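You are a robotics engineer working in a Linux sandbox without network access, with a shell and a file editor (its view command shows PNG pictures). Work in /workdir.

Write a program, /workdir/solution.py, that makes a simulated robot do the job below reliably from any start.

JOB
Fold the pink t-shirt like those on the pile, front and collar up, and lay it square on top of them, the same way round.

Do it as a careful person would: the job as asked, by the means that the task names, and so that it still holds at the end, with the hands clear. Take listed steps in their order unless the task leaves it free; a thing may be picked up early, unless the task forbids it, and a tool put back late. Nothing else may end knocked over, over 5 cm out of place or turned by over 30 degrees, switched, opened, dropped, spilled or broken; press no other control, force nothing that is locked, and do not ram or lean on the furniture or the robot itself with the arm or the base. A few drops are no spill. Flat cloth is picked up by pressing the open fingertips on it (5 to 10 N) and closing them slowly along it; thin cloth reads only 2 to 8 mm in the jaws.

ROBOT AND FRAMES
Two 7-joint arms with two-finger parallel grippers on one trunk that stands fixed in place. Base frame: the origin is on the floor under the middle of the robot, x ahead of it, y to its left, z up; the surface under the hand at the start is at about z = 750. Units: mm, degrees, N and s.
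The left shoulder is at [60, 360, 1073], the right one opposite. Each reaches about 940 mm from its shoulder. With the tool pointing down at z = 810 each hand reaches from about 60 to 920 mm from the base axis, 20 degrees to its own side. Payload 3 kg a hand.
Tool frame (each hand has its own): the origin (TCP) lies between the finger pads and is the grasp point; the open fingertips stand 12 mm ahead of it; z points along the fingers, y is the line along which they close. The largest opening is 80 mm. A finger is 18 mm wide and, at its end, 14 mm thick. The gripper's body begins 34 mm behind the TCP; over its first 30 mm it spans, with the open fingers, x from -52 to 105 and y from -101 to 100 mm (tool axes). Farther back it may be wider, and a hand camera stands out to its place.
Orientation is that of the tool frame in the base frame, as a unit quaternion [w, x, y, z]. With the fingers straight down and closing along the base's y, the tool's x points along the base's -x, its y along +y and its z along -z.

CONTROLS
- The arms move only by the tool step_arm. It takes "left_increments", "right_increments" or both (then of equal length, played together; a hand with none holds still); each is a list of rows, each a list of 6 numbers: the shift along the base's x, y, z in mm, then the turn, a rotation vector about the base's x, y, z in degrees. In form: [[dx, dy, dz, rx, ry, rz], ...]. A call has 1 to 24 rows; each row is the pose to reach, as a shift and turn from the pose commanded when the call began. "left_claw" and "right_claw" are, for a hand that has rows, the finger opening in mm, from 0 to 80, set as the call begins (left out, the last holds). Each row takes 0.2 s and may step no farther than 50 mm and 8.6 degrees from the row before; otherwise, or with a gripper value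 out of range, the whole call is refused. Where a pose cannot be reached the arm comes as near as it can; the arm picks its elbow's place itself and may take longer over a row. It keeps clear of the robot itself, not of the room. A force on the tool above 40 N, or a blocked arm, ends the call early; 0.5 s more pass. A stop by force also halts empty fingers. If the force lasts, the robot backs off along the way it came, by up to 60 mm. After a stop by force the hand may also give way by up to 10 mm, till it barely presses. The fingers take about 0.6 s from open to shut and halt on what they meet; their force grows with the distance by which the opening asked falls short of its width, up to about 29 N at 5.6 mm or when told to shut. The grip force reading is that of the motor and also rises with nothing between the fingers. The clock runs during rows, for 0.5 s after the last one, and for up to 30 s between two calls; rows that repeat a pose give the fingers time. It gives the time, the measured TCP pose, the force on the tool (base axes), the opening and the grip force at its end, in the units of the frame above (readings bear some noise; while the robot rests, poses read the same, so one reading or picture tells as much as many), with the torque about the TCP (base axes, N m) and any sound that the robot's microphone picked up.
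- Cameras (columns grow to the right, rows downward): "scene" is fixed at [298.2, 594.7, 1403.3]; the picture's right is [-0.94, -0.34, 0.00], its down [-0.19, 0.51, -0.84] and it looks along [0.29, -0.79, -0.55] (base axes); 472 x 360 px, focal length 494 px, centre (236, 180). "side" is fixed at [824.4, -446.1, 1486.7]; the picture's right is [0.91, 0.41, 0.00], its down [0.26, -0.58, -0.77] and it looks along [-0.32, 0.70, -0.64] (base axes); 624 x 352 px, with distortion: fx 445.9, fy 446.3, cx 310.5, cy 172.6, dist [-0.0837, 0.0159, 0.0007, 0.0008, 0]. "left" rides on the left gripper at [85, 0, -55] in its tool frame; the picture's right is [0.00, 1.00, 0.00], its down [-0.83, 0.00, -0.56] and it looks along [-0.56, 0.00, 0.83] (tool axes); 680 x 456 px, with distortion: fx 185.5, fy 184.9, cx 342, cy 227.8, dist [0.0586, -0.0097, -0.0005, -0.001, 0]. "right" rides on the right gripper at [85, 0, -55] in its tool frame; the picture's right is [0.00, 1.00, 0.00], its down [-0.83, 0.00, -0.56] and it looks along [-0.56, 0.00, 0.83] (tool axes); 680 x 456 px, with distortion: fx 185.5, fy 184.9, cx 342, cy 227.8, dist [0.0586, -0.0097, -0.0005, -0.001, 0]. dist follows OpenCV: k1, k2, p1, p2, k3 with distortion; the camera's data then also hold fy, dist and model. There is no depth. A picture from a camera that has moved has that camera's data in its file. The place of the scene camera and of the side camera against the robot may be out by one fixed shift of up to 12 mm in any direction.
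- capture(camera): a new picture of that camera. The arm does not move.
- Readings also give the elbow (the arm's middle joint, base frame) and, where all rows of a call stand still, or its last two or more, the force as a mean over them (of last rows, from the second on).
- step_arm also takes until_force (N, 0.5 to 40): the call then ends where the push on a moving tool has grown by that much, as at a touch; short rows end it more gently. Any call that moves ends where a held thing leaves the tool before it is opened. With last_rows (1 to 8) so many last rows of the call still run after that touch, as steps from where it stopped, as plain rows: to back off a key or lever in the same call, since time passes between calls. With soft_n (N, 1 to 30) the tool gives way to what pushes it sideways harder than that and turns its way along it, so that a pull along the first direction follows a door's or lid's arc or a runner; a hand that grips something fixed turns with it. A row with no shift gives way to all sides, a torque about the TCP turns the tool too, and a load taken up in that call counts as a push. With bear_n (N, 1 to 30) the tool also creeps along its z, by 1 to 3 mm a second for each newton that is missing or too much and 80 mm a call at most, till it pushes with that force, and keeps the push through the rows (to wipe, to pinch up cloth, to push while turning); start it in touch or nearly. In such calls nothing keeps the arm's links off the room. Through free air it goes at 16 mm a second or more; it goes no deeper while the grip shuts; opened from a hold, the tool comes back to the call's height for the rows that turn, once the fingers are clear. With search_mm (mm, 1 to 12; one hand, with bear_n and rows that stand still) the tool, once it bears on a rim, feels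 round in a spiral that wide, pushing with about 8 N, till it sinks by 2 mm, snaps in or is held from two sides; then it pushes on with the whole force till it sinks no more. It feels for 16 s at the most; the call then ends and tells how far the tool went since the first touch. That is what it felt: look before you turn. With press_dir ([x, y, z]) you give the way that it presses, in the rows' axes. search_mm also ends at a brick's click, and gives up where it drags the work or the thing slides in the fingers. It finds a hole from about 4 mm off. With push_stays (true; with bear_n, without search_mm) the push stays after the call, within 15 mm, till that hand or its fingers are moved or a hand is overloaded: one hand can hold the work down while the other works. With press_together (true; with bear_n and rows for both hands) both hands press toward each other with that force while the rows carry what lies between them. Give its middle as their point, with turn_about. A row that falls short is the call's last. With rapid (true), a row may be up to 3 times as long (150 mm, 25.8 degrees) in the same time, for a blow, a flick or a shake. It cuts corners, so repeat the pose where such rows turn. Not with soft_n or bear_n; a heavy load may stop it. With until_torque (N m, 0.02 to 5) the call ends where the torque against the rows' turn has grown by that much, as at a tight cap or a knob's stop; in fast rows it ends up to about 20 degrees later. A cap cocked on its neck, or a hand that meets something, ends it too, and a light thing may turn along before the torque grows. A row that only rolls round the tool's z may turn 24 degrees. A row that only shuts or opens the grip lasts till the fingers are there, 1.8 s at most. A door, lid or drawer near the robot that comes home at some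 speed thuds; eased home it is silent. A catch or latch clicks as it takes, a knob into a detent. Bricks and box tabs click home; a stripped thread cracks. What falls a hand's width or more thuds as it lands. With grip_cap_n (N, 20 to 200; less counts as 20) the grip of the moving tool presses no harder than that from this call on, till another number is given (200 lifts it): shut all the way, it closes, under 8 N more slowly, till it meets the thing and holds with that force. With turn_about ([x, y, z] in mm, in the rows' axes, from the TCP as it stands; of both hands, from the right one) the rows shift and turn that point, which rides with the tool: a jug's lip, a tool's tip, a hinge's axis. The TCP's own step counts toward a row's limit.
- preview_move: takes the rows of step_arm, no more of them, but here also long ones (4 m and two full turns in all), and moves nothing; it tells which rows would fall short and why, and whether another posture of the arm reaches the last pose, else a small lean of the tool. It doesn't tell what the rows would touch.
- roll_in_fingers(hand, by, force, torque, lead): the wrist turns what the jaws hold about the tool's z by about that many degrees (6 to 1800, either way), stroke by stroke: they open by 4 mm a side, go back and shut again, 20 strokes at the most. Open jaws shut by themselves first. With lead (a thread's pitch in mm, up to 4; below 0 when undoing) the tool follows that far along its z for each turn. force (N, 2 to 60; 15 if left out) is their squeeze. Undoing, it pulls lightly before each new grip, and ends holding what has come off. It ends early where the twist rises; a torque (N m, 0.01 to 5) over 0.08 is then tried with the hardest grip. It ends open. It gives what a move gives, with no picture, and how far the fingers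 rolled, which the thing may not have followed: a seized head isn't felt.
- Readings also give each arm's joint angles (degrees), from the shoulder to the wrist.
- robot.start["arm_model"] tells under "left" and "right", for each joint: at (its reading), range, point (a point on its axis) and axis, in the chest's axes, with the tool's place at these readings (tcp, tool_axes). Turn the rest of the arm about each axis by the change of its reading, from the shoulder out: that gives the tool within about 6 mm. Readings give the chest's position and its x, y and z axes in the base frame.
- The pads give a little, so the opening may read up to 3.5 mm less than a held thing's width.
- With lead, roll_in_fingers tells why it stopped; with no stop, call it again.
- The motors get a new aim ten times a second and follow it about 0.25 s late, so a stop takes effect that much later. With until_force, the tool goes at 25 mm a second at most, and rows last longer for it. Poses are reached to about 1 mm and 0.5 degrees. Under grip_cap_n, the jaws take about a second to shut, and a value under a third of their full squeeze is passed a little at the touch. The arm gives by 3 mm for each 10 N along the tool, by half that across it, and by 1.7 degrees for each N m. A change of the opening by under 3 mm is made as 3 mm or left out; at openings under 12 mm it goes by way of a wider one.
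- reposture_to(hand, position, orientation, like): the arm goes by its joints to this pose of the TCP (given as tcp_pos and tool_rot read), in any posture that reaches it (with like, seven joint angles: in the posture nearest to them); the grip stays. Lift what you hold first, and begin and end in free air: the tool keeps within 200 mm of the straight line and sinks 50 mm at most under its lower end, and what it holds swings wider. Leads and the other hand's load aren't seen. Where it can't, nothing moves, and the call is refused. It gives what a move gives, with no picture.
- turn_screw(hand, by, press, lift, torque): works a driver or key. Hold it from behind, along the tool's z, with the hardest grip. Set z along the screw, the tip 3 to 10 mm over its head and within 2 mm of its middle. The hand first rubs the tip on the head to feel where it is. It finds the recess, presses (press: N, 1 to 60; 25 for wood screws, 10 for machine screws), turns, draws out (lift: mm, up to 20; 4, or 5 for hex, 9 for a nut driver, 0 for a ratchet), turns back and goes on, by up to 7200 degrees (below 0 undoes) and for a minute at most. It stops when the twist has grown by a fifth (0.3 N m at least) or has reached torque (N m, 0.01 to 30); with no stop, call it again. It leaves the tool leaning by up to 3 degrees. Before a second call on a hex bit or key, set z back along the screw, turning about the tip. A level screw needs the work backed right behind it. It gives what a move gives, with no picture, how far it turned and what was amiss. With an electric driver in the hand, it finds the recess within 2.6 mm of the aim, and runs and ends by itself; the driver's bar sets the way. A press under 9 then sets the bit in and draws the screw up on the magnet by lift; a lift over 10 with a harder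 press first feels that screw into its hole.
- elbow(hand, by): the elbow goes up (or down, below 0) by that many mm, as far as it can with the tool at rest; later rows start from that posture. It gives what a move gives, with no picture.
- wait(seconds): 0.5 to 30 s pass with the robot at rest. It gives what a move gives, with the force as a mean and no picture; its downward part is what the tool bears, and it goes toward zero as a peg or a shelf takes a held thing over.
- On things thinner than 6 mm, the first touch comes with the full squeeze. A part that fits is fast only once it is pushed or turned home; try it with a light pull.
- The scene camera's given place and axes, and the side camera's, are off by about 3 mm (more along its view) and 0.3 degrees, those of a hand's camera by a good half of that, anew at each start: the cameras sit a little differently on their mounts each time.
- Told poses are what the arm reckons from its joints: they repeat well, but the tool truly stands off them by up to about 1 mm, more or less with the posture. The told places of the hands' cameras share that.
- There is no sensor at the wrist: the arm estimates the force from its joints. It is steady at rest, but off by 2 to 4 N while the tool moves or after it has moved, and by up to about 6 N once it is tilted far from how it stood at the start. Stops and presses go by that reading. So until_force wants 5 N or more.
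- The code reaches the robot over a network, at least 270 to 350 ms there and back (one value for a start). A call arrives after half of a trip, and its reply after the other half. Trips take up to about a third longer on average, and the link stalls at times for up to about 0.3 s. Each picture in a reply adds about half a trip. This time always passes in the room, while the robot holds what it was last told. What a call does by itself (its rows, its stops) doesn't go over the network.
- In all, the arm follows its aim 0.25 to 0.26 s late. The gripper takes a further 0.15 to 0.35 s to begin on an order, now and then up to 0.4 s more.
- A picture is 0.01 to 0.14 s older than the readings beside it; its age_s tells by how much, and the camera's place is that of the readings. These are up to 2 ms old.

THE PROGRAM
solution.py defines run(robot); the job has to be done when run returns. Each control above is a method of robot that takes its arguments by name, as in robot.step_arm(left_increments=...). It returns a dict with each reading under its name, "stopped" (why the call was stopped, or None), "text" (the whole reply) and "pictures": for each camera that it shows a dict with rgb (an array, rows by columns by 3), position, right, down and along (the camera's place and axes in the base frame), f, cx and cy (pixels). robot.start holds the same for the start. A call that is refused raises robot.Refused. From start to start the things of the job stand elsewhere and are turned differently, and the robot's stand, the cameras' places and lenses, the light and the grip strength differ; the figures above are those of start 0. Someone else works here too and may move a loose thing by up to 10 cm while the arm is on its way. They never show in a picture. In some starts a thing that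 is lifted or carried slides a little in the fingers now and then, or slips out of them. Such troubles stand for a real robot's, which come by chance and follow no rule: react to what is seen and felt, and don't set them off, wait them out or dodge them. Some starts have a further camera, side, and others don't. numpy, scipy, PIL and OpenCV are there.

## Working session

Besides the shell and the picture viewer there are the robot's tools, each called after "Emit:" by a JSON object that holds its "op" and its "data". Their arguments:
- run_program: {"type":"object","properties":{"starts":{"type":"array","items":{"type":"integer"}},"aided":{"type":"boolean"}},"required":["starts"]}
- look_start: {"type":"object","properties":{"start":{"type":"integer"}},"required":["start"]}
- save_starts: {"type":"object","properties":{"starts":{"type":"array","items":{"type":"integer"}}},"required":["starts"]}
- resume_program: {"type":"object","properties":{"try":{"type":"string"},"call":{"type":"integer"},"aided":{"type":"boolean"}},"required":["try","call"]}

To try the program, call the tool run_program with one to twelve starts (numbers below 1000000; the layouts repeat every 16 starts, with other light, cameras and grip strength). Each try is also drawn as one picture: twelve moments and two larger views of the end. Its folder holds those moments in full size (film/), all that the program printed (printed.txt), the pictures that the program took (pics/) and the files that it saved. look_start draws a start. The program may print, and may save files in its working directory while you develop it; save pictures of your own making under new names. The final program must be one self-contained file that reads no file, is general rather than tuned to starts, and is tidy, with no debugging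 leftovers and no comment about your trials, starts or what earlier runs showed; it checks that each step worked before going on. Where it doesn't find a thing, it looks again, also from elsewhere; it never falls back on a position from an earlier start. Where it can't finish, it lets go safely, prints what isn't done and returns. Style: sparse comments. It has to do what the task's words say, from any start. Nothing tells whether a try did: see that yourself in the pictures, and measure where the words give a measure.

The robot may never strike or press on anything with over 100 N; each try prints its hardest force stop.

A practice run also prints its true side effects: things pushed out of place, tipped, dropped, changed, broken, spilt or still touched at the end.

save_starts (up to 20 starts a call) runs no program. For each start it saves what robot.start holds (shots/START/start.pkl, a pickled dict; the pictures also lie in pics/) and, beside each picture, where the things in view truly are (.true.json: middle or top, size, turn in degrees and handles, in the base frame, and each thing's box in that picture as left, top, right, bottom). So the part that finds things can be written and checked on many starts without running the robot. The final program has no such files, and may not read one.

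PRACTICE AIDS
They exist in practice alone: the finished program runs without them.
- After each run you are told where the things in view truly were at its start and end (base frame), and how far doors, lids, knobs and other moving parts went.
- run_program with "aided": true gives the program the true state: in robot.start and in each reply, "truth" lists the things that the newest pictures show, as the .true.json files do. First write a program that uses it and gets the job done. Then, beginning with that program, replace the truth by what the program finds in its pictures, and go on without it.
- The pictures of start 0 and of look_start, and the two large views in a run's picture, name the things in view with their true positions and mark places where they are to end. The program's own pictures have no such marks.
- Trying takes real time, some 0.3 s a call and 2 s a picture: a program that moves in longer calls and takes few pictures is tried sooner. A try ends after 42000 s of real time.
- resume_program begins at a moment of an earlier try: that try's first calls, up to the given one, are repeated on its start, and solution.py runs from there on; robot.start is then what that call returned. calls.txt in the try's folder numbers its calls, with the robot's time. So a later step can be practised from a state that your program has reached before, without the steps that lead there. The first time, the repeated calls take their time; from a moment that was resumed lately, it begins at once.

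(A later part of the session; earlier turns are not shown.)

```bash
cd /workdir && wc -l src/*.py && cat build.sh && cat src/core.py
```

```text
    55 src/base0.py
   458 src/core.py
   398 src/core_017.py
   426 src/core_021.py
   338 src/core_v1.py
    72 src/debug.py
    54 src/e1.py
   106 src/e2.py
    42 src/e3.py
    77 src/ghost.py
   633 src/job.py
   426 src/job_013.py
   483 src/job_015.py
   494 src/job_016.py
   542 src/job_017.py
   626 src/job_020.py
   637 src/job_021.py
   470 src/last_e2_solution.py
    23 src/probe.py
    31 src/probe2.py
    15 src/real1.py
   260 src/shirt.py
   152 src/shirt_013.py
   208 src/shirt_015.py
   222 src/shirt_016.py
   241 src/shirt_017.py
   249 src/shirt_020.py
   250 src/shirt_021.py
     8 src/var1.py
  7996 total
#!/bin/sh
# build.sh [extra files]
cd /workdir; f=""; for x in "$@"; do f="$f src/$x.py"; done
cat src/core.py src/shirt.py src/job.py $f > solution.py
"""Spread a crumpled t-shirt, fold it and stack it on the pile of folded ones."""
import itertools

import cv2
import numpy as np
from scipy import ndimage, optimize, stats
from scipy.spatial.transform import Rotation

LEFT, RIGHT = HANDS = ("left", "right")
OTHER = {LEFT: RIGHT, RIGHT: LEFT}
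SIDE = {LEFT: 1.0, RIGHT: -1.0}
SHOULDER = {LEFT: np.array([60.0, 360.0, 1073.0]), RIGHT: np.array([60.0, -360.0, 1073.0])}
TABLE_Z = 750.0
FINGERTIP = 12.0
NEAREST = 290.0
PINCH_REACH, LOW_REACH, HIGH_REACH = 835.0, 865.0, 900.0
UPPER_ARM, FOREARM, WRIST, GRIPPER = 326.6, 392.8, 88.0, 207.0
DOWN = np.diag([-1.0, 1.0, -1.0])
SOFTNESS = 14.0

CELL = 2.0
GRID_X = np.arange(100.0, 1250.0, CELL)
GRID_Y = np.arange(-1000.0, 850.0, CELL)


class Trouble(Exception):
    """The job cannot go on."""


class Mishap(Exception):
    """A step failed and can be made good."""


class Blocked(Mishap):
    """An arm could not go where it was sent."""


# ---------------------------------------------------------------- geometry

def unit(v):
    v = np.asarray(v, float)
    return v / max(np.linalg.norm(v), 1e-9)


def heading(v):
    return np.degrees(np.arctan2(v[1], v[0]))


def direction(angle):
    return np.array([np.cos(np.radians(angle)), np.sin(np.radians(angle))])


def normal(v):
    return np.array([-v[1], v[0]])


def wrap(angle, period=360.0):
    return (angle + period / 2) % period - period / 2


def turned(points, angle):
    d = direction(angle)
    return np.asarray(points, float) @ np.array([d, normal(d)])


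def at(xy, height):
    return np.array([xy[0], xy[1], TABLE_Z + height])


def rotation(vector):
    return Rotation.from_rotvec(vector).as_matrix()


def tool(yaw, tilt=0.0):
    """Fingers down, camera behind them as seen along yaw; tilt swings them ahead."""
    return Rotation.from_euler("ZY", [yaw, -tilt], degrees=True).as_matrix() @ DOWN


def bearing(hand, xy):
    return heading(np.asarray(xy)[:2] - SHOULDER[hand][:2])


def radius(hand, xy):
    return np.linalg.norm(np.asarray(xy)[..., :2] - SHOULDER[hand][:2], axis=-1)


def wrist(hand, pos, rot):
    flange = pos - GRIPPER * rot[:, 2]
    arm = flange - SHOULDER[hand]
    return flange - WRIST * unit(arm - (arm @ rot[:, 2]) * rot[:, 2])


def slack(hand, pos, rot):
    """How far the wrist is from the limit of the stretched arm."""
    return UPPER_ARM + FOREARM - np.linalg.norm(wrist(hand, pos, rot) - SHOULDER[hand])


def bulk(hand, pos, rot):
    """The middles and radii of balls that fill the forearm and the gripper."""
    x, y, z = rot.T
    joint, flange, palm = wrist(hand, pos, rot), pos - GRIPPER * z, pos - 65.0 * z
    span, ahead = np.linalg.norm(joint - SHOULDER[hand]), unit(joint - SHOULDER[hand])
    along = (UPPER_ARM ** 2 - FOREARM ** 2 + span ** 2) / (2 * span)
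    elbow = SHOULDER[hand] + along * ahead + np.sqrt(max(UPPER_ARM ** 2 - along ** 2, 0)) * unit([0, 0, 1] - ahead[2] * ahead)
    rods = [(elbow, joint, 62), (joint, flange, 62), (flange - 55 * z, pos - 110 * z, 54),
            (palm - 68 * y, palm + 68 * y, 34), (palm, palm + 85 * x, 26), (palm, pos, 22)]
    return np.vstack([np.linspace(a, b, 8) for a, b, _ in rods]), np.repeat([size for _, _, size in rods], 8)


def clearance(poses):
    (left, left_size), (right, right_size) = (bulk(hand, *poses[hand]) for hand in HANDS)
    return (np.linalg.norm(left[:, None] - right, axis=2) - left_size[:, None] - right_size).min()


def air_pose(hand, xy, height, yaw, tilt=0.0):
    """Fingertips at the given height; leans outward as the reach demands, and rises if the lean needs room."""
    axis = np.append(-normal(direction(bearing(hand, xy))), 0.0)
    for lean in np.arange(0.0, min(75.0, 38.0 + 0.5 * height), 2.0):
        rot = rotation(axis * np.radians(lean)) @ tool(yaw, tilt)
        pos = at(xy, max(height, 2.0 * (lean - 19.0))) - FINGERTIP * rot[:, 2]
        if slack(hand, pos, rot) > 12:
            break
    return pos, rot


def press_pose(hand, xy, height, yaw, tilt=0.0):
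    """Level fingertips at the given height; strays from the tilt and the yaw as the reach demands."""
    def deviation(option):
        return option[0] + (1.5 if tilt else 0.1) * abs(option[1] - tilt)

    for swerve, slant in sorted(itertools.product(range(0, 91, 10), range(-32, 21, 4)), key=deviation):
        rot = tool(yaw + np.clip(wrap(bearing(hand, xy) - yaw, 180.0), -swerve, swerve), slant)
        pos = at(xy, height + 7.0 * abs(np.sin(np.radians(slant)))) - FINGERTIP * rot[:, 2]
        if slack(hand, pos, rot) > 7:
            return pos, rot
    return air_pose(hand, xy, height, yaw)


def leaning_pose(hand, xy, height, way):
    """Level fingertips that lead along the way, with the camera on top."""
    middle = bearing(hand, xy) - SIDE[hand] * 45.0
    rot = tool(middle + np.clip(wrap(way + 180.0 - middle), -155, 155), -44.0)
    return at(xy, height + 5.0) - FINGERTIP * rot[:, 2], rot


def raised(pose, rise):
    return pose[0] + [0.0, 0.0, rise], pose[1]


def twist(hand, xy, yaw):
    """How far the last joint stands from the middle of its range."""
    return abs(yaw - bearing(hand, xy) + SIDE[hand] * 45.0)


def unwound(hand, pos, rot):
    """The yaw of a pose, counted so that it stays within the last joint's range."""
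    middle = bearing(hand, pos) - SIDE[hand] * 45.0
    return middle + wrap(heading(rot[:, 1]) - 90.0 - middle)


def easy_yaw(hand, xy, ridge, swing=0.0, goal=None, facing=None):
    """A yaw that pinches up a ridge of this heading and leaves room for a swing on the way to the goal."""
    def strain(yaw):
        worst = max(twist(hand, xy, yaw), twist(hand, xy if goal is None else goal, yaw + swing))
        liked = bearing(hand, xy) / 2 if facing is None else heading(facing - xy)
        return worst + 5 * max(worst - 140, 0) - (25 if facing is None else 90) * np.cos(np.radians(yaw + swing / 2 - liked))

    return min(wrap(ridge, 180.0) + np.array([-180.0, 0.0, 180.0]), key=strain)


def reach_margin(hand, xy, limit):
    r = radius(hand, xy)
    return np.minimum(limit - r, r - NEAREST)


def pair_margin(left, right, limit):
    """How well both hands can be at these places at once: their reach, and how far they are from crossing."""
    rays = [(left + right) / 2 - SHOULDER[hand][:2] for hand in HANDS]
    ahead = sum(ray / np.linalg.norm(ray, axis=-1, keepdims=True).clip(min=1) for ray in rays)
    apart = left - right
    abreast = (ahead[..., 0] * apart[..., 1] - ahead[..., 1] * apart[..., 0]) / np.linalg.norm(ahead, axis=-1).clip(min=0.1)
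    return np.min([reach_margin(LEFT, left, limit), reach_margin(RIGHT, right, limit), 0.8 * (abreast - 55.0)], axis=0)


# ---------------------------------------------------------------- pictures

def project(pic, points):
    d = points - pic["position"]
    depth = d @ pic["along"]
    ahead = depth > 1.0
    depth = np.where(ahead, depth, 1.0)
    x, y = d @ pic["right"] / depth, d @ pic["down"] / depth
    r2 = x * x + y * y
    if "dist" in pic:
        k1, k2, p1, p2, k3 = pic["dist"]
        gain = 1 + r2 * (k1 + r2 * (k2 + r2 * k3))
        x, y = (x * gain + 2 * p1 * x * y + p2 * (r2 + 2 * x * x),
                y * gain + p1 * (r2 + 2 * y * y) + 2 * p2 * x * y)
    ahead &= r2 < 5.5
    u = np.where(ahead, pic["cx"] + pic["f"] * x, -99.0)
    v = np.where(ahead, pic["cy"] + pic.get("fy", pic["f"]) * y, -99.0)
    return u.astype(np.float32), v.astype(np.float32)


def relief(pics, zone, heights):
    """The height at each point of a grid: that at which the grain of two pictures agrees best."""
    greys = [np.log(pic["rgb"].sum(axis=2, dtype=np.float32) + 12.0) for pic in pics]
    scores = []
    for height in heights:
        points = np.dstack([zone, np.full(zone.shape[:2], TABLE_Z + height)])
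        agreement = 1.0
        for pic, grey in zip(pics, greys):
            flat = cv2.remap(grey, *project(pic, points), cv2.INTER_LINEAR)
            grain = cv2.GaussianBlur(flat, (0, 0), 1.0) - cv2.GaussianBlur(flat, (0, 0), 4.0)
            agreement = agreement * grain / np.sqrt(cv2.GaussianBlur(grain * grain, (0, 0), 4.0) + 1e-5)
        scores.append(cv2.GaussianBlur(agreement, (0, 0), 6.0))
    return heights[np.argmax(scores, axis=0)]


def cells(xy):
    return (np.asarray(xy, float) - [GRID_X[0], GRID_Y[0]]) / CELL


def places(mask):
    return np.argwhere(mask) * CELL + [GRID_X[0], GRID_Y[0]]


def sample(grid, xy, outside=0.0):
    index = np.moveaxis(cells(xy), -1, 0)
    return ndimage.map_coordinates(grid, index.reshape(2, -1), order=1, cval=outside,
                                   output=float).reshape(index.shape[1:])


def drawn(polygon):
    mask = np.zeros((len(GRID_X), len(GRID_Y)), np.uint8)
    cv2.fillPoly(mask, [np.round(cells(polygon)[:, ::-1] * 16).astype(np.int32)], 1, shift=4)
    return mask > 0


def disc(radius):
    size = 2 * int(round(radius / CELL)) + 1
    return cv2.getStructuringElement(cv2.MORPH_ELLIPSE, (size, size))


def opened(mask, radius):
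    return cv2.morphologyEx(mask.astype(np.uint8), cv2.MORPH_OPEN, disc(radius)) > 0


def closed(mask, radius):
    return cv2.morphologyEx(mask.astype(np.uint8), cv2.MORPH_CLOSE, disc(radius)) > 0


def grown(mask, radius):
    return cv2.dilate(mask.astype(np.uint8), disc(radius)) > 0


def depth_inside(mask):
    """Signed distance to the mask's outline in mm, positive inside."""
    inner = cv2.distanceTransform(mask.astype(np.uint8), cv2.DIST_L2, 5)
    outer = cv2.distanceTransform((~mask).astype(np.uint8), cv2.DIST_L2, 5)
    return np.where(mask, inner - 0.5, 0.5 - outer) * CELL


def biggest(mask, within=None):
    count, labels = cv2.connectedComponents(mask.astype(np.uint8))
    sizes = np.bincount(labels[mask if within is None else mask & within], minlength=count)
    if count < 2 or sizes[1:].max() == 0:
        return np.zeros_like(mask)
    return labels == 1 + np.argmax(sizes[1:])


def outline(mask):
    contours, _ = cv2.findContours(mask.astype(np.uint8), cv2.RETR_EXTERNAL, cv2.CHAIN_APPROX_NONE)
    if not contours:
        raise Mishap("nothing is in view")
    return max(contours, key=len)[:, 0, ::-1] * CELL + [GRID_X[0], GRID_Y[0]]


def area(mask):
    return mask.sum() * CELL ** 2


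class View:
    """A picture of a hand camera, laid onto a level plane and sorted by colour."""

    def __init__(self, pic, height=4.0):
        self.pic = pic
        step = 4
        x, y = np.meshgrid(GRID_X[0] + CELL * (np.arange(0, len(GRID_X) + step, step) + (step - 1) / 2),
                           GRID_Y[0] + CELL * (np.arange(0, len(GRID_Y) + step, step) + (step - 1) / 2),
                           indexing="ij")
        coarse = project(pic, np.dstack([x, y, np.full(x.shape, TABLE_Z + height)]))
        u, v = (cv2.resize(m, None, fx=step, fy=step)[:len(GRID_X), :len(GRID_Y)] for m in coarse)
        rows, columns = pic["rgb"].shape[:2]
        solid = cv2.erode((coarse[0] > -90).astype(np.uint8), np.ones((3, 3), np.uint8))
        solid = cv2.resize(solid, None, fx=step, fy=step, interpolation=cv2.INTER_NEAREST)
        self.seen = ((u > 1) & (u < columns - 2) & (v > 1) & (v < 0.8 * rows)
                     & (solid[:len(GRID_X), :len(GRID_Y)] > 0))
        smooth = cv2.GaussianBlur(pic["rgb"].astype(np.float32), (0, 0), 0.6)
        self.rgb = cv2.remap(smooth, u, v, cv2.INTER_LINEAR)
        log = np.log(self.rgb + 4.0)
        red, blue = log[..., 0] - log[..., 1], log[..., 2] - log[..., 1]
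        woody = self.seen & (red > 0.16) & (red < 0.42) & (blue < -0.24)
        if woody.sum() > 2000:
            red, blue = red + 0.25 - np.median(red[woody]), blue - 0.36 - np.median(blue[woody])
        self.red, self.blue, self.light = red, blue, log.mean(axis=2)
        self.wood = self.seen & (red > 0.15) & (red < 0.5) & (blue < -0.17)
        self.pink = self.seen & (red > 0.24) & (blue >= -0.17) & (self.rgb[..., 0] > 25)
        self.printed = self.seen & (red > 0.85)
        self.teal = self.seen & (red < -0.11) & (np.abs(blue) < 0.2) & (self.rgb[..., 1] > 35)


# ---------------------------------------------------------------- arms

class Arms:
    def __init__(self, robot):
        self.robot = robot
        self.last = robot.start
        self.pose = {hand: self.measured(hand) for hand in HANDS}
        self.jaws = {hand: self.gap(hand) for hand in HANDS}

    def measured(self, hand):
        w, x, y, z = self.last[hand + "_tool_rot"]
        return np.array(self.last[hand + "_tcp_pos"], float), Rotation.from_quat([x, y, z, w]).as_matrix()

    @property
    def time(self):
        return self.last["t"]

    def pos(self, hand):
        return self.pose[hand][0].copy()

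    def yaw(self, hand):
        return unwound(hand, *self.pose[hand])

    def gap(self, hand):
        return self.last[hand + "_finger_gap"]

    def force(self, hand):
        return np.array(self.last[hand + "_force"], float)

    def shifted(self, hand, shift):
        return self.pose[hand][0] + shift, self.pose[hand][1]

    def rows(self, legs, stride):
        """A leg is {hand: pose}, with an own stride in mm if paired with one, or a number of rows to wait."""
        now, rows = dict(self.pose), []
        for leg in legs:
            if isinstance(leg, int):
                rows += [now] * leg
                continue
            leg, step = leg if isinstance(leg, tuple) else (leg, stride)
            goal = {**now, **leg}
            shift = {h: goal[h][0] - now[h][0] for h in HANDS}
            spin = {h: np.radians([0, 0, unwound(h, *now[h]) - unwound(h, *goal[h])]) for h in HANDS}
            tip = {h: Rotation.from_matrix(goal[h][1] @ (now[h][1] @ rotation(spin[h])).T).as_rotvec() for h in HANDS}
            swing = np.radians(8.2 if stride <= 50 else 20.0)
            count = int(np.ceil(max(max(np.linalg.norm(shift[h]) / step, np.linalg.norm(now[h][1] @ spin[h] + tip[h]) / swing, 1)
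                                    for h in HANDS)))
            for share in np.arange(1, count + 1) / count:
                rows.append({h: (now[h][0] + share * shift[h], rotation(share * tip[h]) @ now[h][1] @ rotation(share * spin[h]))
                             for h in HANDS})
            now = goal
        return rows

    def increments(self, rows, hands):
        call = {}
        for hand in hands:
            pos, rot = self.pose[hand]
            call[hand + "_increments"] = [
                [*map(float, row[hand][0] - pos),
                 *map(float, Rotation.from_matrix(row[hand][1] @ rot.T).as_rotvec(degrees=True))]
                for row in rows]
        return call

    def move(self, legs, jaws=None, stride=48.0, **options):
        """Play the legs; returns why the move ended early, or None."""
        rows, jaws = self.rows(legs, stride), jaws or {}
        if min(map(clearance, rows)) < min(0.0, clearance(self.pose) - 5.0):
            return "the arms would meet"
        self.jaws.update(jaws)
        hands = set(jaws)
        for leg in legs:
            if not isinstance(leg, int):
                hands |= set(leg[0] if isinstance(leg, tuple) else leg)
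        if stride > 50:
            options["rapid"] = True
        for first in range(0, len(rows), 24):
            part = rows[first:first + 24]
            claws = {hand + "_claw": float(jaws[hand]) for hand in jaws if first == 0}
            self.last = self.robot.step_arm(**self.increments(part, hands), **claws, **options)
            astray = False
            for hand in hands:
                measured = self.measured(hand)
                off = np.linalg.norm(measured[0] - part[-1][hand][0]) > 14
                free = off or self.last["stopped"] or "bear_n" in options
                self.pose[hand] = measured if free else part[-1][hand]
                astray |= bool(off)
            if self.last["stopped"] or (astray and "bear_n" not in options):
                return self.last["stopped"] or "an arm fell short"
        return None

    def untwist(self, hand):
        """Bring an elbow that has swung far out of the arm's plane back up."""
        if abs(self.last[hand + "_joint angles"][2]) < 80:
            return
        pos, rot = self.pose[hand]
        x, y, z, w = Rotation.from_matrix(rot).as_quat()
        like = [-bearing(hand, pos), 10.0, 0.0, 100.0, 0.0, 60.0, self.yaw(hand) - bearing(hand, pos)]
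        try:
            self.last = self.robot.reposture_to(hand=hand, position=pos.tolist(), orientation=[w, x, y, z],
                                                like=[float(angle) for angle in like])
            self.pose[hand] = self.measured(hand)
        except self.robot.Refused:
            pass

    def picture(self, camera):
        return self.robot.capture(camera=camera)["pictures"][camera]


# ---------------------------------------------------------------- table

class Table:
    """Where the table's top is, and how much of it is free."""

    def __init__(self, views):
        wood = np.any([v.wood for v in views], axis=0)
        pink = np.any([v.pink for v in views], axis=0)
        top = biggest(opened(closed(wood, 4), 14))
        if area(top) < 1e5:
            raise Trouble("the table is not in view")
        self.top = drawn(cv2.convexHull(outline(top).astype(np.float32))[:, 0])
        shirt = biggest(opened(pink & ~wood & self.top, 10))
        bare = closed(top | (grown(shirt, 30) & self.top), 10)
        self.free = biggest(opened(bare, 90), shirt if shirt.any() else None)
        self.free = grown(self.free, 45) & bare
        self.room = depth_inside(self.free)

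    def best_place(self, margins, angles):
        """The spot and angle with the best soft minimum of margins(place), where place maps a point there."""
        spots = np.stack(np.meshgrid(np.arange(250.0, 950.0, 10.0), np.arange(-600.0, 650.0, 10.0)), -1).reshape(-1, 2)
        spots = spots[sample(self.room, spots, -999) > 0]
        best = (-np.inf, None, None)
        for angle in angles:
            listed = np.clip(margins(lambda *xy: spots + turned(xy, angle)), -900, 900)
            score = -SOFTNESS * np.log(np.exp(-listed / SOFTNESS).sum(axis=0))
            i = np.argmax(score)
            if score[i] > best[0]:
                best = (score[i], spots[i], angle)
        return best

    def space(self, xy, needed=0.0):
        return sample(self.room, xy, -999) - needed

    def roomy_place(self, xy):
        """The nearest place where a heap of cloth can lie."""
        points = places(self.room > min(130.0, 0.6 * self.room.max()))
        return points[np.argmin(np.linalg.norm(points - xy, axis=1))]
```

```bash
cd /workdir && cat src/shirt.py
```

```text
# ---------------------------------------------------------------- shirt

# Half the outline of a spread t-shirt: x runs from the hem to the collar, y to the side.
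HEM, ARMPIT, CUFF, SLEEVE, SHOULDER_SEAM, COLLAR, NAPE = HALF_OUTLINE = np.array(
    [(-205, 157), (53, 157), (21, 208), (95, 245), (162, 152), (200, 54), (189, 25)], float)
BEND = 8.0


def mirrored(point, side):
    return np.asarray(point, float) * [1.0, side]


def along_polygon(polygon, count):
    ring = np.vstack([polygon, polygon[:1]])
    way = np.append(0.0, np.cumsum(np.linalg.norm(np.diff(ring, axis=0), axis=1)))
    stops = np.linspace(0.0, way[-1], count, endpoint=False)
    return np.column_stack([np.interp(stops, way, ring[:, 0]), np.interp(stops, way, ring[:, 1])])


class Shirt:
    """The outline of a t-shirt that lies open, or with one crease, matched to what is seen."""

    ANCHOR = np.array([GRID_X.mean(), GRID_Y.mean()])
    POLYGON = np.vstack([HALF_OUTLINE, mirrored(HALF_OUTLINE[::-1], -1)])
    DEPTH = depth_inside(drawn(POLYGON + ANCHOR))
    RIM = along_polygon(POLYGON, 90)
    BODY = places(DEPTH > 0)[::37] - ANCHOR
    NO_CREASE = (0.0, 400.0)
    PLAY = np.array([np.inf, np.inf, np.inf, 0.14, 0.14, np.inf, np.inf])

    def __init__(self, mask):
        self.mask, self.edge, self.depth = mask, outline(mask), depth_inside(mask)
        self.samples = along_polygon(self.edge, 110)
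        fits = [self.refine(start) for start in self.search()]
        self.error, values = min(fits, key=lambda fit: fit[0] + 0.8 * (fit[1][6] < 400))
        self.centre, self.angle, self.scale, self.crease = values[:2], values[2], values[3:5], values[5:]

    @classmethod
    def inside(cls, points, crease):
        n = direction(crease[0])
        gap = crease[1] - points @ n
        layers = [sample(cls.DEPTH, p + cls.ANCHOR, -200) for p in (points, points + (2 * gap + BEND)[..., None] * n)]
        return np.minimum(np.maximum(*layers), gap)

    @staticmethod
    def creased(points, crease):
        n = direction(crease[0])
        over = np.clip(points @ n - crease[1], 0.0, None)
        return points - (over + np.clip(over - BEND, 0.0, None))[..., None] * n

    def search(self):
        middle, size, samples = places(self.mask).mean(axis=0), area(self.mask), self.samples[::2]
        angles = np.arange(0.0, 360.0, 10.0)
        turns = np.array([turned(samples - middle, -angle) for angle in angles])
        found = []
        for crease in [self.NO_CREASE] + [(a, d) for a in range(0, 360, 15) for d in range(5, 200, 27)]:
            points = self.creased(self.BODY, crease)
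            single = (points == self.BODY).all(axis=1) | (sample(self.DEPTH, points + self.ANCHOR) < 0)
            if crease != self.NO_CREASE and abs(single.sum() * 37 * CELL ** 2 / size - 1) > 0.2:
                continue
            centre = points[single].mean(axis=0)
            errors = np.abs(self.inside(turns + centre, crease)).clip(max=40).mean(axis=1)
            angle = angles[np.argmin(errors)]
            found.append((errors.min(), np.array([*(middle - turned(centre, angle)), angle, 1.0, 1.0, *crease])))
        return [found[0][1]] + [start for _, start in sorted(found[1:], key=lambda f: f[0])[:7]]

    def refine(self, start):
        free = 5 if start[6] >= 400 else 7

        def misfit(values):
            v = np.append(values, start[free:])
            seen = self.inside(turned(self.samples - v[:2], -v[2]) / v[3:5], v[5:])
            rim = sample(self.depth, v[:2] + turned(self.creased(self.RIM, v[5:]) * v[3:5], v[2]), -200)
            return np.concatenate([seen, rim.clip(max=0), np.repeat(v[3:5] - 1, 12) * 90])

        fit = optimize.least_squares(misfit, start[:free], loss="soft_l1", f_scale=4.0, max_nfev=25, ftol=1e-3,
                                     x_scale=[5, 5, 1.5, 0.02, 0.02, 2, 5][:free],
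                                     bounds=(1 - self.PLAY[:free], 1 + self.PLAY[:free]))
        return np.abs(fit.fun[:-24]).clip(max=40).sum() / len(self.samples), np.append(fit.x, start[free:])

    def beyond(self, points):
        return points @ direction(self.crease[0]) - self.crease[1]

    def place(self, points):
        return self.centre + turned(self.creased(np.asarray(points, float), self.crease) * self.scale, self.angle)

    def corner(self, point):
        """Where this corner of the shirt is, if it stands out of the outline by itself."""
        guess = self.place(point)
        tip = tip_near(self.mask, guess, guess - self.edge.mean(axis=0))
        twin = point - 2 * self.beyond(point) * direction(self.crease[0])
        covered = sample(self.DEPTH, twin + self.ANCHOR, -200) > 4 and abs(self.beyond(point)) > 25
        others = [mirrored(p, side) for p in (HEM, SLEEVE) for side in (1, -1)]
        crowded = np.sort(np.linalg.norm(self.place(others) - guess, axis=1))[1] < 66
        angle = corner_angle(self.mask, tip)
        blunt = angle > (150 if self.error < 7.5 else 125)
        astray = np.linalg.norm(tip - guess) > (55 if angle < 85 and self.error < 6 else 40)
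        return None if self.error > 9.5 or covered or crowded or blunt or astray else tip


def tip_near(mask, guess, outward):
    edge = outline(mask)
    gaps = np.linalg.norm(edge - guess, axis=1)
    near = edge[gaps < gaps.min() + 28]
    scores = near @ unit(outward)
    return near[scores > scores.max() - 1.5].mean(axis=0)


def corner_angle(mask, tip):
    return 360.0 * np.mean(sample(mask, tip + 45.0 * direction(np.arange(0.0, 360.0, 4.0)).T))


def sharp_corners(mask):
    """The pointed places of an outline with their angles, the sharpest first."""
    ring = along_polygon(outline(mask), 300)
    angles, found = np.array([corner_angle(mask, p) for p in ring]), []
    for i in np.argsort(angles):
        if angles[i] < 118 and all(np.linalg.norm(ring[i] - tip) > 45 for tip, _ in found):
            found.append((ring[i], angles[i]))
    return found


class Piece:
    """Cloth on the table, measured along and across its own heading."""

    def see(self, mask):
        self.mask, self.points = mask, turned(places(mask) - self.centre, -self.angle)

    def place(self, *xy):
        return self.centre + turned(xy, self.angle)

    def extent(self, axis, sign, middle, span):
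        band = self.points[np.abs(self.points[:, 1 - axis] - middle) < span]
        if len(band) < 10:
            raise Mishap("the shirt is not where it was laid")
        return sign * np.percentile(sign * band[:, axis], 99.6)

    def end(self, sign, across=0.0, span=10.0):
        return self.extent(0, sign, across, span)

    def side(self, sign, along, span=14.0):
        return self.extent(1, sign, along, span)


class Trunk(Piece):
    """The body of a shirt that lies open, whatever its sleeves do."""

    def __init__(self, shirt):
        def on_sleeve(points):
            return (np.abs(points[:, 1]) > 148) & (points[:, 0] > 10)

        def misfit(v):
            local = turned(shirt.samples - v[:2], -v[2]) / v[3:]
            seen = sample(Shirt.DEPTH, local + Shirt.ANCHOR, -200)
            rim = sample(shirt.depth, v[:2] + turned(Shirt.RIM[~on_sleeve(Shirt.RIM)] * v[3:], v[2]), -200)
            return np.concatenate([np.where(on_sleeve(local), seen.clip(max=0), seen), rim.clip(max=0), (v[3:] - 1) * 100])

        middle = places(shirt.mask).mean(axis=0)
        fit = min((optimize.least_squares(misfit, [*middle, angle, 1, 1], loss="soft_l1", f_scale=4.0, max_nfev=25,
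                                          ftol=1e-3, x_scale=[5, 5, 1.5, 0.02, 0.02])
                   for angle in shirt.angle + np.arange(0, 360, 90)), key=lambda fit: fit.cost)
        self.centre, self.angle, self.scale = fit.x[:2], fit.x[2], fit.x[3:]
        self.error = np.abs(fit.fun[:-2]).sum() / len(shirt.samples)
        self.see(shirt.mask)

    def hem_corner(self, side):
        zone = self.points[self.points[:, 0] < -110]
        scores = zone @ [-0.45, side]
        return self.place(*zone[scores > scores.max() - 2.5].mean(axis=0))

    def sleeve_end(self, side):
        band = self.points[np.abs(self.points[:, 0] - 85) < 55]
        outer = band[side * band[:, 1] > side * self.side(side, 85, 55) - 10]
        return np.array([outer[:, 0].mean(), side * (side * outer[:, 1]).max()])


class Slab(Piece):
    """A folded, roughly oblong piece whose length runs near the given heading."""

    def __init__(self, mask, angle):
        core = biggest(opened(mask, 24))
        if not core.any():
            raise Mishap("the folded shirt is not in view")
        middle, _, turn = cv2.minAreaRect(outline(core).astype(np.float32))
        self.angle = angle + wrap(turn - angle, 90.0)
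        self.centre = np.array(middle)
        for _ in range(2):
            self.see(core)
            low, high = self.end(-1, span=60), self.end(1, span=60)
            stations = np.arange(low + 25, high - 35, 6.0)
            if len(stations) < 5:
                raise Mishap("the folded shirt is too short")
            left, right = (np.array([self.side(side, x, 4) for x in stations]) for side in (1, -1))
            slope, offset = stats.theilslopes((left + right) / 2, stations, method="joint")[:2]
            self.centre = self.place((low + high) / 2, offset + slope * (low + high) / 2)
            self.angle += np.degrees(np.arctan(slope))
        self.see(mask)
        low, high = self.end(-1, span=60), self.end(1, span=60)
        self.centre = self.place((low + high) / 2, 0)
        self.length, self.width = high - low + CELL, np.median(left - right) + CELL
        self.see(mask)
        self.overhang = (np.abs(self.points) - [self.length / 2, self.width / 2]).max()
        self.fill = area(mask) / (self.length * self.width)
        self.size = np.array([self.length, self.width])

    def corners(self):
        return self.centre + turned(self.size / 2 * [(1, 1), (1, -1), (-1, -1), (-1, 1)], self.angle)

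    def grid(self, along, across):
        return self.centre + turned(np.stack(np.meshgrid(along, across, indexing="ij"), -1), self.angle)

    def furrows(self, view):
        """How dark the valleys in the middle of the top are, leaving out the print and the collar."""
        shade = cv2.GaussianBlur(np.log(view.rgb[..., 0] + 4.0), (0, 0), 1.0)
        zone = self.grid(np.linspace(20, self.length - 60, 80) - self.length / 2, np.linspace(-55, 55, 56)).reshape(-1, 2)
        zone = zone[sample(grown(closed(view.printed, 8), 6), zone) < 0.1]
        return np.percentile(sample(cv2.morphologyEx(shade, cv2.MORPH_BLACKHAT, disc(20)), zone), 97)

    def collar_offset(self, view):
        """How far to the side of the middle the arc of the collar lies."""
        shade = cv2.GaussianBlur(np.log(view.rgb[..., 0] + 4.0), (0, 0), 0.6)
        seams = cv2.morphologyEx(shade, cv2.MORPH_BLACKHAT, disc(6)).clip(max=0.2)
        depth, middle, bend, across = np.meshgrid(np.arange(38.0, 92.0, 1.5), np.arange(-54.0, 55.0, 2.0),
                                                  np.arange(0.007, 0.022, 0.002), np.linspace(-42, 42, 29))
        arcs = np.stack([self.length / 2 - depth + bend * across ** 2, middle + across], -1)
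        return middle[..., 0].flat[np.argmax(sample(seams, self.centre + turned(arcs, self.angle)).mean(axis=-1))]

    def crest(self, pics):
        """How high the thick part, from the crease to the chest, rises above the table."""
        along, across = self.size / 2 - 10
        zone = self.grid(np.arange(-along, 25.0, 1.5), np.arange(-across, across, 1.5))
        heights = relief(pics, zone, np.arange(20.0, 140.0, 3.0))
        matched = heights[(sample(depth_inside(self.mask), zone) > 12) & (heights < 116)]
        return np.percentile(matched, 98) if len(matched) else np.inf


class Pile(Slab):
    """The topmost folded shirt: its middle, size and the heading of its collar."""

    HEIGHT, RIM_HEIGHT = 40.0, 32.0
    ROUNDING = 10.0

    @classmethod
    def seen_in(cls, view):
        mask = biggest(opened(closed(view.teal, 4), 10))
        if 2.5e4 < area(mask) < 6e4 and not (grown(mask, 8) & ~view.seen).any():
            return cls(view, mask)
        return None

    def __init__(self, view, mask):
        _, size, angle = cv2.minAreaRect(outline(mask).astype(np.float32))
        super().__init__(mask, angle + 90.0 * (size[1] > size[0]))
        angle = self.angle
        detail = np.abs(view.light - cv2.GaussianBlur(view.light, (0, 0), 5))
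        zone = np.stack(np.meshgrid(np.linspace(-75, -25, 25) + self.length / 2, np.linspace(-55, 55, 45)), -1)
        self.angle = max((angle, angle + 180.0), key=lambda a: sample(detail, self.centre + turned(zone, a)).mean())
        self.size = self.size + self.ROUNDING
        self.centre = self.place(5.0, 0.0)
```

```bash
cd /workdir && sed -n 1,330p src/job.py
```

```text
# ---------------------------------------------------------------- job

# A grip: distance from the side edge, distance from the end edge, opening of the jaws.
HEM_HOLD = (13.0, 20.0, 38.0)
HEM_FOLD = (18.0, 14.0, 34.0)
SLEEVE_FOLD = (22.0, 0.0, 38.0)
END_FOLD = (20.0, 21.0, 42.0)
SWEEP, DRAW, STROKE, UNCURL = 55.0, 70.0, 32.0, 90.0
SLEEVE_SHIFT, SLEEVE_BOW, SLEEVE_ARCH = 15.0, 15.0, 0.25
SLEEVE_TAKEUP, HEM_TAKEUP, HALF_TAKEUP = 9.0, 11.0, 18.0
COLLAR_TO_CUFFS = 140.0
LAY_REACH = 830.0
PATIENCE = 700.0


class Grip:
    def __init__(self, xy, ridge, opening, tilt=0.0):
        self.xy, self.ridge, self.opening, self.tilt = np.asarray(xy, float), ridge, opening, tilt


def tip_grip(mask, tip):
    points = places(mask)
    near = points[np.linalg.norm(points - tip, axis=1) < 45]
    inward = unit((near if len(near) > 10 else points).mean(axis=0) - tip)
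    return Grip(tip + 17.0 * inward, heading(inward), 42.0)


def in_turn(goal, now, far_first):
    """Legs to the goal; of two hands one behind the other, each goes while the other is out of its way."""
    if len(goal) == 2:
        apart = now[LEFT][0] - now[RIGHT][0]
        if abs(apart[0]) > apart[1]:
            return [{h: goal[h]} for h in sorted(HANDS, key=lambda h: now[h][0][0], reverse=far_first)]
    return [goal]


def either_way(first, second, limits):
    """The margin of the better way to share two paths between the hands."""
    return np.maximum(*[np.min([pair_margin(l, r, limit) for l, r, limit in zip(left, right, limits)], axis=0)
                        for left, right in ((first, second), (second, first))])


def alone(hand, start, goal):
    return np.minimum(reach_margin(hand, start, PINCH_REACH), reach_margin(hand, goal, LOW_REACH))


class Job:
    def __init__(self, robot):
        self.arms = Arms(robot)
        self.views = [View(robot.start["pictures"][hand]) for hand in HANDS]
        self.table = self.pile = self.home = None
        self.spot = np.array([550.0, 0.0])
        self.tries = 0
        self.lays = []
        self.tangled = False

    def move(self, *args, **options):
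        why = self.arms.move(*args, **options)
        if why:
            raise Mishap(why) if "held thing" in why else Blocked(why)

    def holds(self, hand):
        return self.arms.jaws[hand] == 0 and 0.7 < self.arms.gap(hand) < 28

    def check_hold(self, hands):
        if not all(self.holds(hand) for hand in hands):
            raise Mishap("the cloth slipped out")

    # ---- looking

    def cloth(self, views):
        pink = np.any([v.pink for v in views], axis=0) & ~np.any([v.wood for v in views], axis=0)
        return biggest(closed(opened(pink, 3), 4), grown(self.table.top, 20))

    def look_pose(self, hand, xy, height=400.0):
        out = np.asarray(xy, float) - SHOULDER[hand][:2]
        return air_pose(hand, SHOULDER[hand][:2] + unit(out) * np.clip(np.linalg.norm(out), 430, 740), height, 0.0, -12.0)

    def aside(self, hand, xy):
        return {hand: self.look_pose(hand, xy + [-40, SIDE[hand] * 380])}

    def look(self, centre, before=(), jaws=None):
        self.spot = np.asarray(centre, float)
        goal = {h: self.look_pose(h, self.spot + [15, SIDE[h] * 180]) for h in HANDS}
        self.move([*before, *in_turn(goal, self.arms.pose, True)], jaws, 130)
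        for hand in HANDS:
            self.arms.untwist(hand)
        self.views = [View(self.arms.picture(hand)) for hand in HANDS]
        return self.cloth(self.views)

    def let_go(self, centre, hands=HANDS, opening=46, sweep=None):
        """Open the fingers, stroke the pinched edge flat on the way to the sweep's poses, rise and look."""
        ends = sweep or {h: self.arms.pose[h] for h in hands}
        rise = {h: raised(pose, 70) for h, pose in ends.items()}
        return self.look(centre, [1, *[(sweep, 20)] * bool(sweep), (rise, 35)], dict.fromkeys(hands, opening))

    def survey(self):
        views = list(self.views)
        self.table = Table(views)
        mask = self.cloth(views)
        self.look(places(mask if area(mask) > 5000 else self.table.free).mean(axis=0))
        self.table = Table(views + self.views)
        return self.cloth(self.views)

    def front_up(self, mask):
        prints = np.any([v.printed for v in self.views], axis=0)
        return area(opened(closed(prints & mask, 6), 6)) > 1300

    def find_shirt(self):
        middle = places(self.table.free).mean(axis=0)
        for centre in (middle, (middle + self.pile.centre) / 2, middle + [0, 200]):
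            mask = self.look(centre)
            if area(mask) > 8000:
                return mask
        raise Trouble("the pink t-shirt is not in view")

    def view_from_above(self, xy, height, hand=None):
        hand = hand or min(HANDS, key=lambda h: radius(h, xy))
        crowded = np.linalg.norm(self.arms.pos(OTHER[hand])[:2] - xy) < 300 and not self.holds(OTHER[hand])
        self.move([*[self.aside(OTHER[hand], xy)] * bool(crowded), {hand: self.look_pose(hand, xy + [50, 0], 330)}], stride=130)
        return View(self.arms.picture(hand), height)

    def teal_spot(self, views):
        teal = biggest(opened(np.any([v.teal for v in views], axis=0) & grown(self.table.top, 60), 10))
        return places(teal).mean(axis=0) if area(teal) > 4000 else None

    def find_pile(self, near=None, hand=None):
        for shift in ((0, -400), (150, -600), (200, -250), (0, 300)):
            view = self.view_from_above(self.spot + shift if near is None else near, Pile.RIM_HEIGHT, hand)
            pile, near = Pile.seen_in(view), self.teal_spot([view])
            if pile:
                self.pile = pile
                return
        raise Trouble("the pile is not in view")

    # ---- pinching

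    def press(self, grips, yaws, top, others=None):
        def leg(height):
            return {h: press_pose(h, g.xy, height, yaws[h], g.tilt) for h, g in grips.items()}

        down = leg(top - 2.5)
        above = [{h: raised(pose, rise) for h, pose in down.items()} for rise in (100, 30, 10)]
        why = self.arms.move([*in_turn({**above[0], **(others or {})}, {**down, **(others or {})}, False),
                              (above[1], 72), (above[2], 21), (down, 7)], {h: g.opening for h, g in grips.items()}, 130)
        if why and any(np.linalg.norm(self.arms.pos(h) - down[h][0]) > 12 for h in grips):
            raise Blocked(why)
        for step in (2.0, 2.5, 3.0, 3.5, 4.0, 4.0, 4.0):
            push = {h: self.arms.force(h)[2] for h in grips}
            rise = {h: -step if f < 3.0 else (f - 8) / 7 if f > 14 else 0.0 for h, f in push.items()}
            if not any(rise.values()):
                break
            self.arms.move([{h: self.arms.shifted(h, [0, 0, rise[h]]) for h in grips}])

    def pinch(self, grips, yaws=None, top=3.0, others=None, inward=None):
        yaws = yaws or {h: easy_yaw(h, g.xy, g.ridge) for h, g in grips.items()}
        for _ in range(2):
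            self.press(grips, yaws, top, others)
            if self.arms.move([1], dict.fromkeys(grips, 0)):
                self.move([1], dict.fromkeys(grips, 0))
            grips = {h: Grip(g.xy + (0 if inward is None else 7 * inward), g.ridge, min(g.opening + 8, 80.0), g.tilt)
                     for h, g in grips.items() if not self.holds(h)}
            if not grips:
                return
        raise Mishap("the fingers closed on nothing")

    # ---- spreading

    def pick_up(self, mask):
        """Pinch the shirt anywhere, on the table if it can be had there, else on the pile."""
        over_pile = depth_inside(self.pile.mask)
        depth = np.min([depth_inside(mask), self.table.room + 15, -over_pile - 30], axis=0)
        top, opening = (15.0, 42.0) if area(mask) < 5.5e4 else (7.0, 50.0)
        if depth.max() < 20 and (mask & (over_pile > 20)).any():
            depth, top, opening = np.minimum(depth_inside(mask), over_pile - 10), Pile.HEIGHT + 14, 32.0
        if depth.max() < 5:
            raise Trouble("the pink t-shirt lies where it cannot be picked up")
        points = places(depth > min(35.0, 0.7 * depth.max()))
        hand = min(HANDS, key=lambda h: radius(h, points.mean(axis=0)))
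        scores = points @ direction(SIDE[hand] * 90 + 70 * self.tries) + 4 * reach_margin(hand, points, 790).clip(max=0)
        self.tries += 1
        grip = Grip(points[np.argmax(scores)], 0.0, opening)
        self.pinch({hand: grip}, top=top, others=self.aside(OTHER[hand], grip.xy))
        if top > Pile.HEIGHT:
            self.move([({hand: self.arms.shifted(hand, [0, 0, 100])}, 30), {hand: air_pose(hand, grip.xy, 450, self.arms.yaw(hand))}])
        return hand

    def put_down(self, hand, xy):
        yaw = easy_yaw(hand, xy, 0.0)
        self.move([{**self.aside(OTHER[hand], xy), hand: air_pose(hand, xy + [60, 0], 420, yaw)},
                   ({hand: air_pose(hand, xy - [60, 0], 50, yaw)}, 50)], stride=80)
        return self.let_go(xy, [hand])

    def take_lowest_point(self, holder):
        """Hang the shirt from one hand, trail it out on the table and pinch its end with the other, if it is long enough."""
        taker, arms, space = OTHER[holder], self.arms, self.table.space
        from_pile = -depth_inside(self.pile.mask)
        _, spot, angle = self.table.best_place(lambda place: [
            reach_margin(holder, place(0, 0), 880), reach_margin(holder, place(600, 0), LOW_REACH),
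            pair_margin(*[place(330, 0), place(600, 0)][::-1 if holder == LEFT else 1], PINCH_REACH),
            reach_margin(taker, place(100, 0), 800), radius(taker, place(100, 0)) - 350, radius(holder, place(600, 0)) - 350,
            space(place(0, 0), 60), space(place(150, 0), 100), space(place(340, 0), 80), space(place(600, 0), -25),
            sample(from_pile, place(470, 0)) - 90, sample(from_pile, place(600, 0)) - 50],
            SIDE[holder] * 90 + np.arange(-45, 46, 15))
        way, end = direction(angle), spot + 600 * direction(angle)
        yaw = easy_yaw(holder, end, angle, facing=spot)
        rise = {h: arms.shifted(h, [0, 0, 110 if h == holder else 60]) for h in HANDS if arms.pos(h)[2] < TABLE_Z + 250}
        trail = [({holder: air_pose(holder, spot + ahead * way, height, yaw)}, 62) for ahead, height in ((60, 495), (300, 395))]
        self.move([int(self.holds(taker)), (rise, 60),
                   {holder: air_pose(holder, spot, 560, yaw), **self.aside(taker, spot)}, 3, *trail,
                   ({holder: air_pose(holder, end, 130, yaw),
                     taker: self.look_pose(taker, spot + 170 * way + [30, 0], 290)}, 75)], {taker: 60}, 120)
        self.check_hold([holder])
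        self.spot = spot + 300 * way
        mask = self.cloth([View(arms.picture(taker))])
        points = places(mask & (self.table.room > 0))
        if len(points) < 500:
            return False
        reach = points @ way
        ends = [(tip @ way + 0.7 * pointed, tip) for tip, pointed in sharp_corners(mask) if space(tip) > 0]
        ends.append((reach.min() + 100, points[reach < reach.min() + 2].mean(axis=0)))
        grip = tip_grip(mask, min(ends, key=lambda option: option[0])[1])
        if np.linalg.norm(grip.xy - end) < 150 or radius(taker, grip.xy) > LOW_REACH:
            return False
        if np.linalg.norm(grip.xy - end) < 270:
            grip.ridge, grip.tilt = angle + np.clip(wrap(grip.ridge - angle), -25, 25), 12.0
        self.pinch({taker: grip}, {taker: easy_yaw(taker, grip.xy, grip.ridge, facing=end)}, inward=way)
        return True

    def open_out(self, holder, regrips):
        self.lays, self.tangled = [], False
        for _ in range(regrips):
            if not self.take_lowest_point(holder):
                return self.put_down(holder, self.spot)
            holder = OTHER[holder]
        return self.stretch_and_lay()

    def stretch_and_lay(self, widest=552.0):
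        """Pull the shirt taut between the hands and draw it out on the table."""
        arms, space = self.arms, self.table.space

        def site(span, depth):
            return self.table.best_place(lambda place: [
                pair_margin(place(0, span / 2), place(0, -span / 2), LOW_REACH),
                pair_margin(place(-depth - 50, span / 2), place(-depth - 50, -span / 2), 930) - 40,
                pair_margin(place(-290, 160), place(-290, -160), PINCH_REACH),
                *[space(place(x, side * y), 12) for x, y in ((0, 250), (-depth, 170)) for side in (1, -1)]],
                range(-50, 51, 10))[1:]

        def abreast(ahead, span, height):
            return {h: air_pose(h, spot + turned((ahead, SIDE[h] * span / 2), angle), height, angle - SIDE[h] * 80)
                    for h in HANDS}

        spot, angle = site(500, 300)
        span = np.clip(np.linalg.norm(arms.pos(LEFT) - arms.pos(RIGHT)) - 20, 225, 420)
        rise = {h: arms.shifted(h, [0, 0, 60]) for h in HANDS}
        self.move([(rise, 60), abreast(-350, span, 390)], stride=85)
        self.check_hold(HANDS)
        arms.move([(abreast(-350, widest, 390), 6)], until_force=5.5)
        self.check_hold(HANDS)
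        span, legs = np.linalg.norm(arms.pos(LEFT) - arms.pos(RIGHT)) - 14, []
        if span < 390:
            span = max(span - 28, 230)
            spot, angle = site(span, 400)
            legs = [abreast(-450, span, 450), 2, abreast(-440, span, 415)]
        self.move([*legs, abreast(-20, span, 50), abreast(0, span - 14, 16)], stride=58)
        if self.holds(LEFT) != self.holds(RIGHT):
            raise Mishap("the cloth slipped out")
        return self.let_go(spot + turned((-150 - 40 * bool(legs), 0), angle))

    def folding_margins(self, place):
        margins = [self.table.space(place(*mirrored(point, side)), needed) for side in (1, -1)
                   for point, needed in ((HEM, 5), (CUFF, 0), (SLEEVE, 0), (SHOULDER_SEAM, -10), (COLLAR, -20))]
        for side in (1, -1):
            for path in ([place(85, side * 222), place(75, -side * 55)], [place(-195, side * 140), place(-195, side * 40)]):
                margins.append(np.maximum(*[alone(hand, *path) for hand in HANDS]))
        return margins + [either_way(*[[place(-195, y), place(180, y)] for y in (80, -80)], (PINCH_REACH - 10, LOW_REACH))]

    def lay_by_hem(self, corners, middle, flip):
        """Lift the shirt by its hem and draw it out on the table, turning it over once or twice."""
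        arms, (from_side, from_end, opening) = self.arms, HEM_HOLD
        across = unit(corners[LEFT] - corners[RIGHT])
        inward = np.sign(normal(across) @ (middle - corners[LEFT])) * normal(across)
        grips = {h: Grip(corners[h] - SIDE[h] * from_side * across + from_end * inward, heading(across), opening) for h in HANDS}
        side = np.sign(normal(inward) @ across) * (-1 if flip else 1)
        half = np.linalg.norm(grips[LEFT].xy - grips[RIGHT].xy) / 2 + 2
        _, centre, angle = self.table.best_place(lambda place: self.folding_margins(place) + [
            pair_margin(place(-170, side * half), place(-170, -side * half), LOW_REACH),
            pair_margin(place(235, side * half), place(235, -side * half), HIGH_REACH) + 15],
            np.arange(-80, 81, 5) + (0 if side > 0 else 180))
        swing = wrap(angle + side * 90 - heading(across))
        yaws = {h: easy_yaw(h, g.xy, g.ridge, swing, centre, grips[OTHER[h]].xy) for h, g in grips.items()}
        self.pinch(grips, yaws, inward=inward)

        def abreast(ahead, height):
            return {h: air_pose(h, centre + turned((-ahead, SIDE[h] * side * half), angle), height, yaws[h] + swing)
                    for h in HANDS}

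        def farthest(places):
            return next((x for x in places if all(slack(h, *p) > 5 for h, p in abreast(x, 410).items())), places[-1])

        start, legs = farthest(range(-275, -150, 10)), [({h: arms.shifted(h, [*(30 * inward), 70]) for h in HANDS}, 45)]
        if not flip:
            back = farthest(range(150, 20, -10))
            legs += [abreast(back, 410), 3, (abreast(back - 10, 375), 52), (abreast(back - 290, 130), 52)]
        self.move([*legs, abreast(start, 410), 3], stride=70)
        self.check_hold(HANDS)
        self.move([abreast(start + 10, 375), abreast(128, 26), (abreast(168, 10), 25)], stride=52)
        self.lays.append("hem")
        return self.let_go(centre, opening=26, sweep=abreast(168 + SWEEP, 8))

    def share(self, points):
        """Two points by the hand that takes each, if both are known and within reach."""
        if any(point is None for point in points):
            return None
        left, right = max((points, points[::-1]), key=lambda pair: pair_margin(*pair, LOW_REACH))
        if pair_margin(left, right, LOW_REACH - 5) < -5 or min(self.table.space(left), self.table.space(right)) < -8:
            return None
        return {LEFT: left, RIGHT: right}

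    def spread(self, shirt):
        """One step toward a shirt that lies open and face down."""
        mask = shirt.mask
        if self.tangled or area(mask) < 5.5e4 or len(self.lays) > 5:
            return self.open_out(self.pick_up(mask), 2)
        hems, sleeves = ([shirt.corner(mirrored(point, side)) for side in (1, -1)] for point in (HEM, SLEEVE))
        hem = self.share(hems)
        if hem and 255 < np.linalg.norm(hem[LEFT] - hem[RIGHT]) < 345:
```

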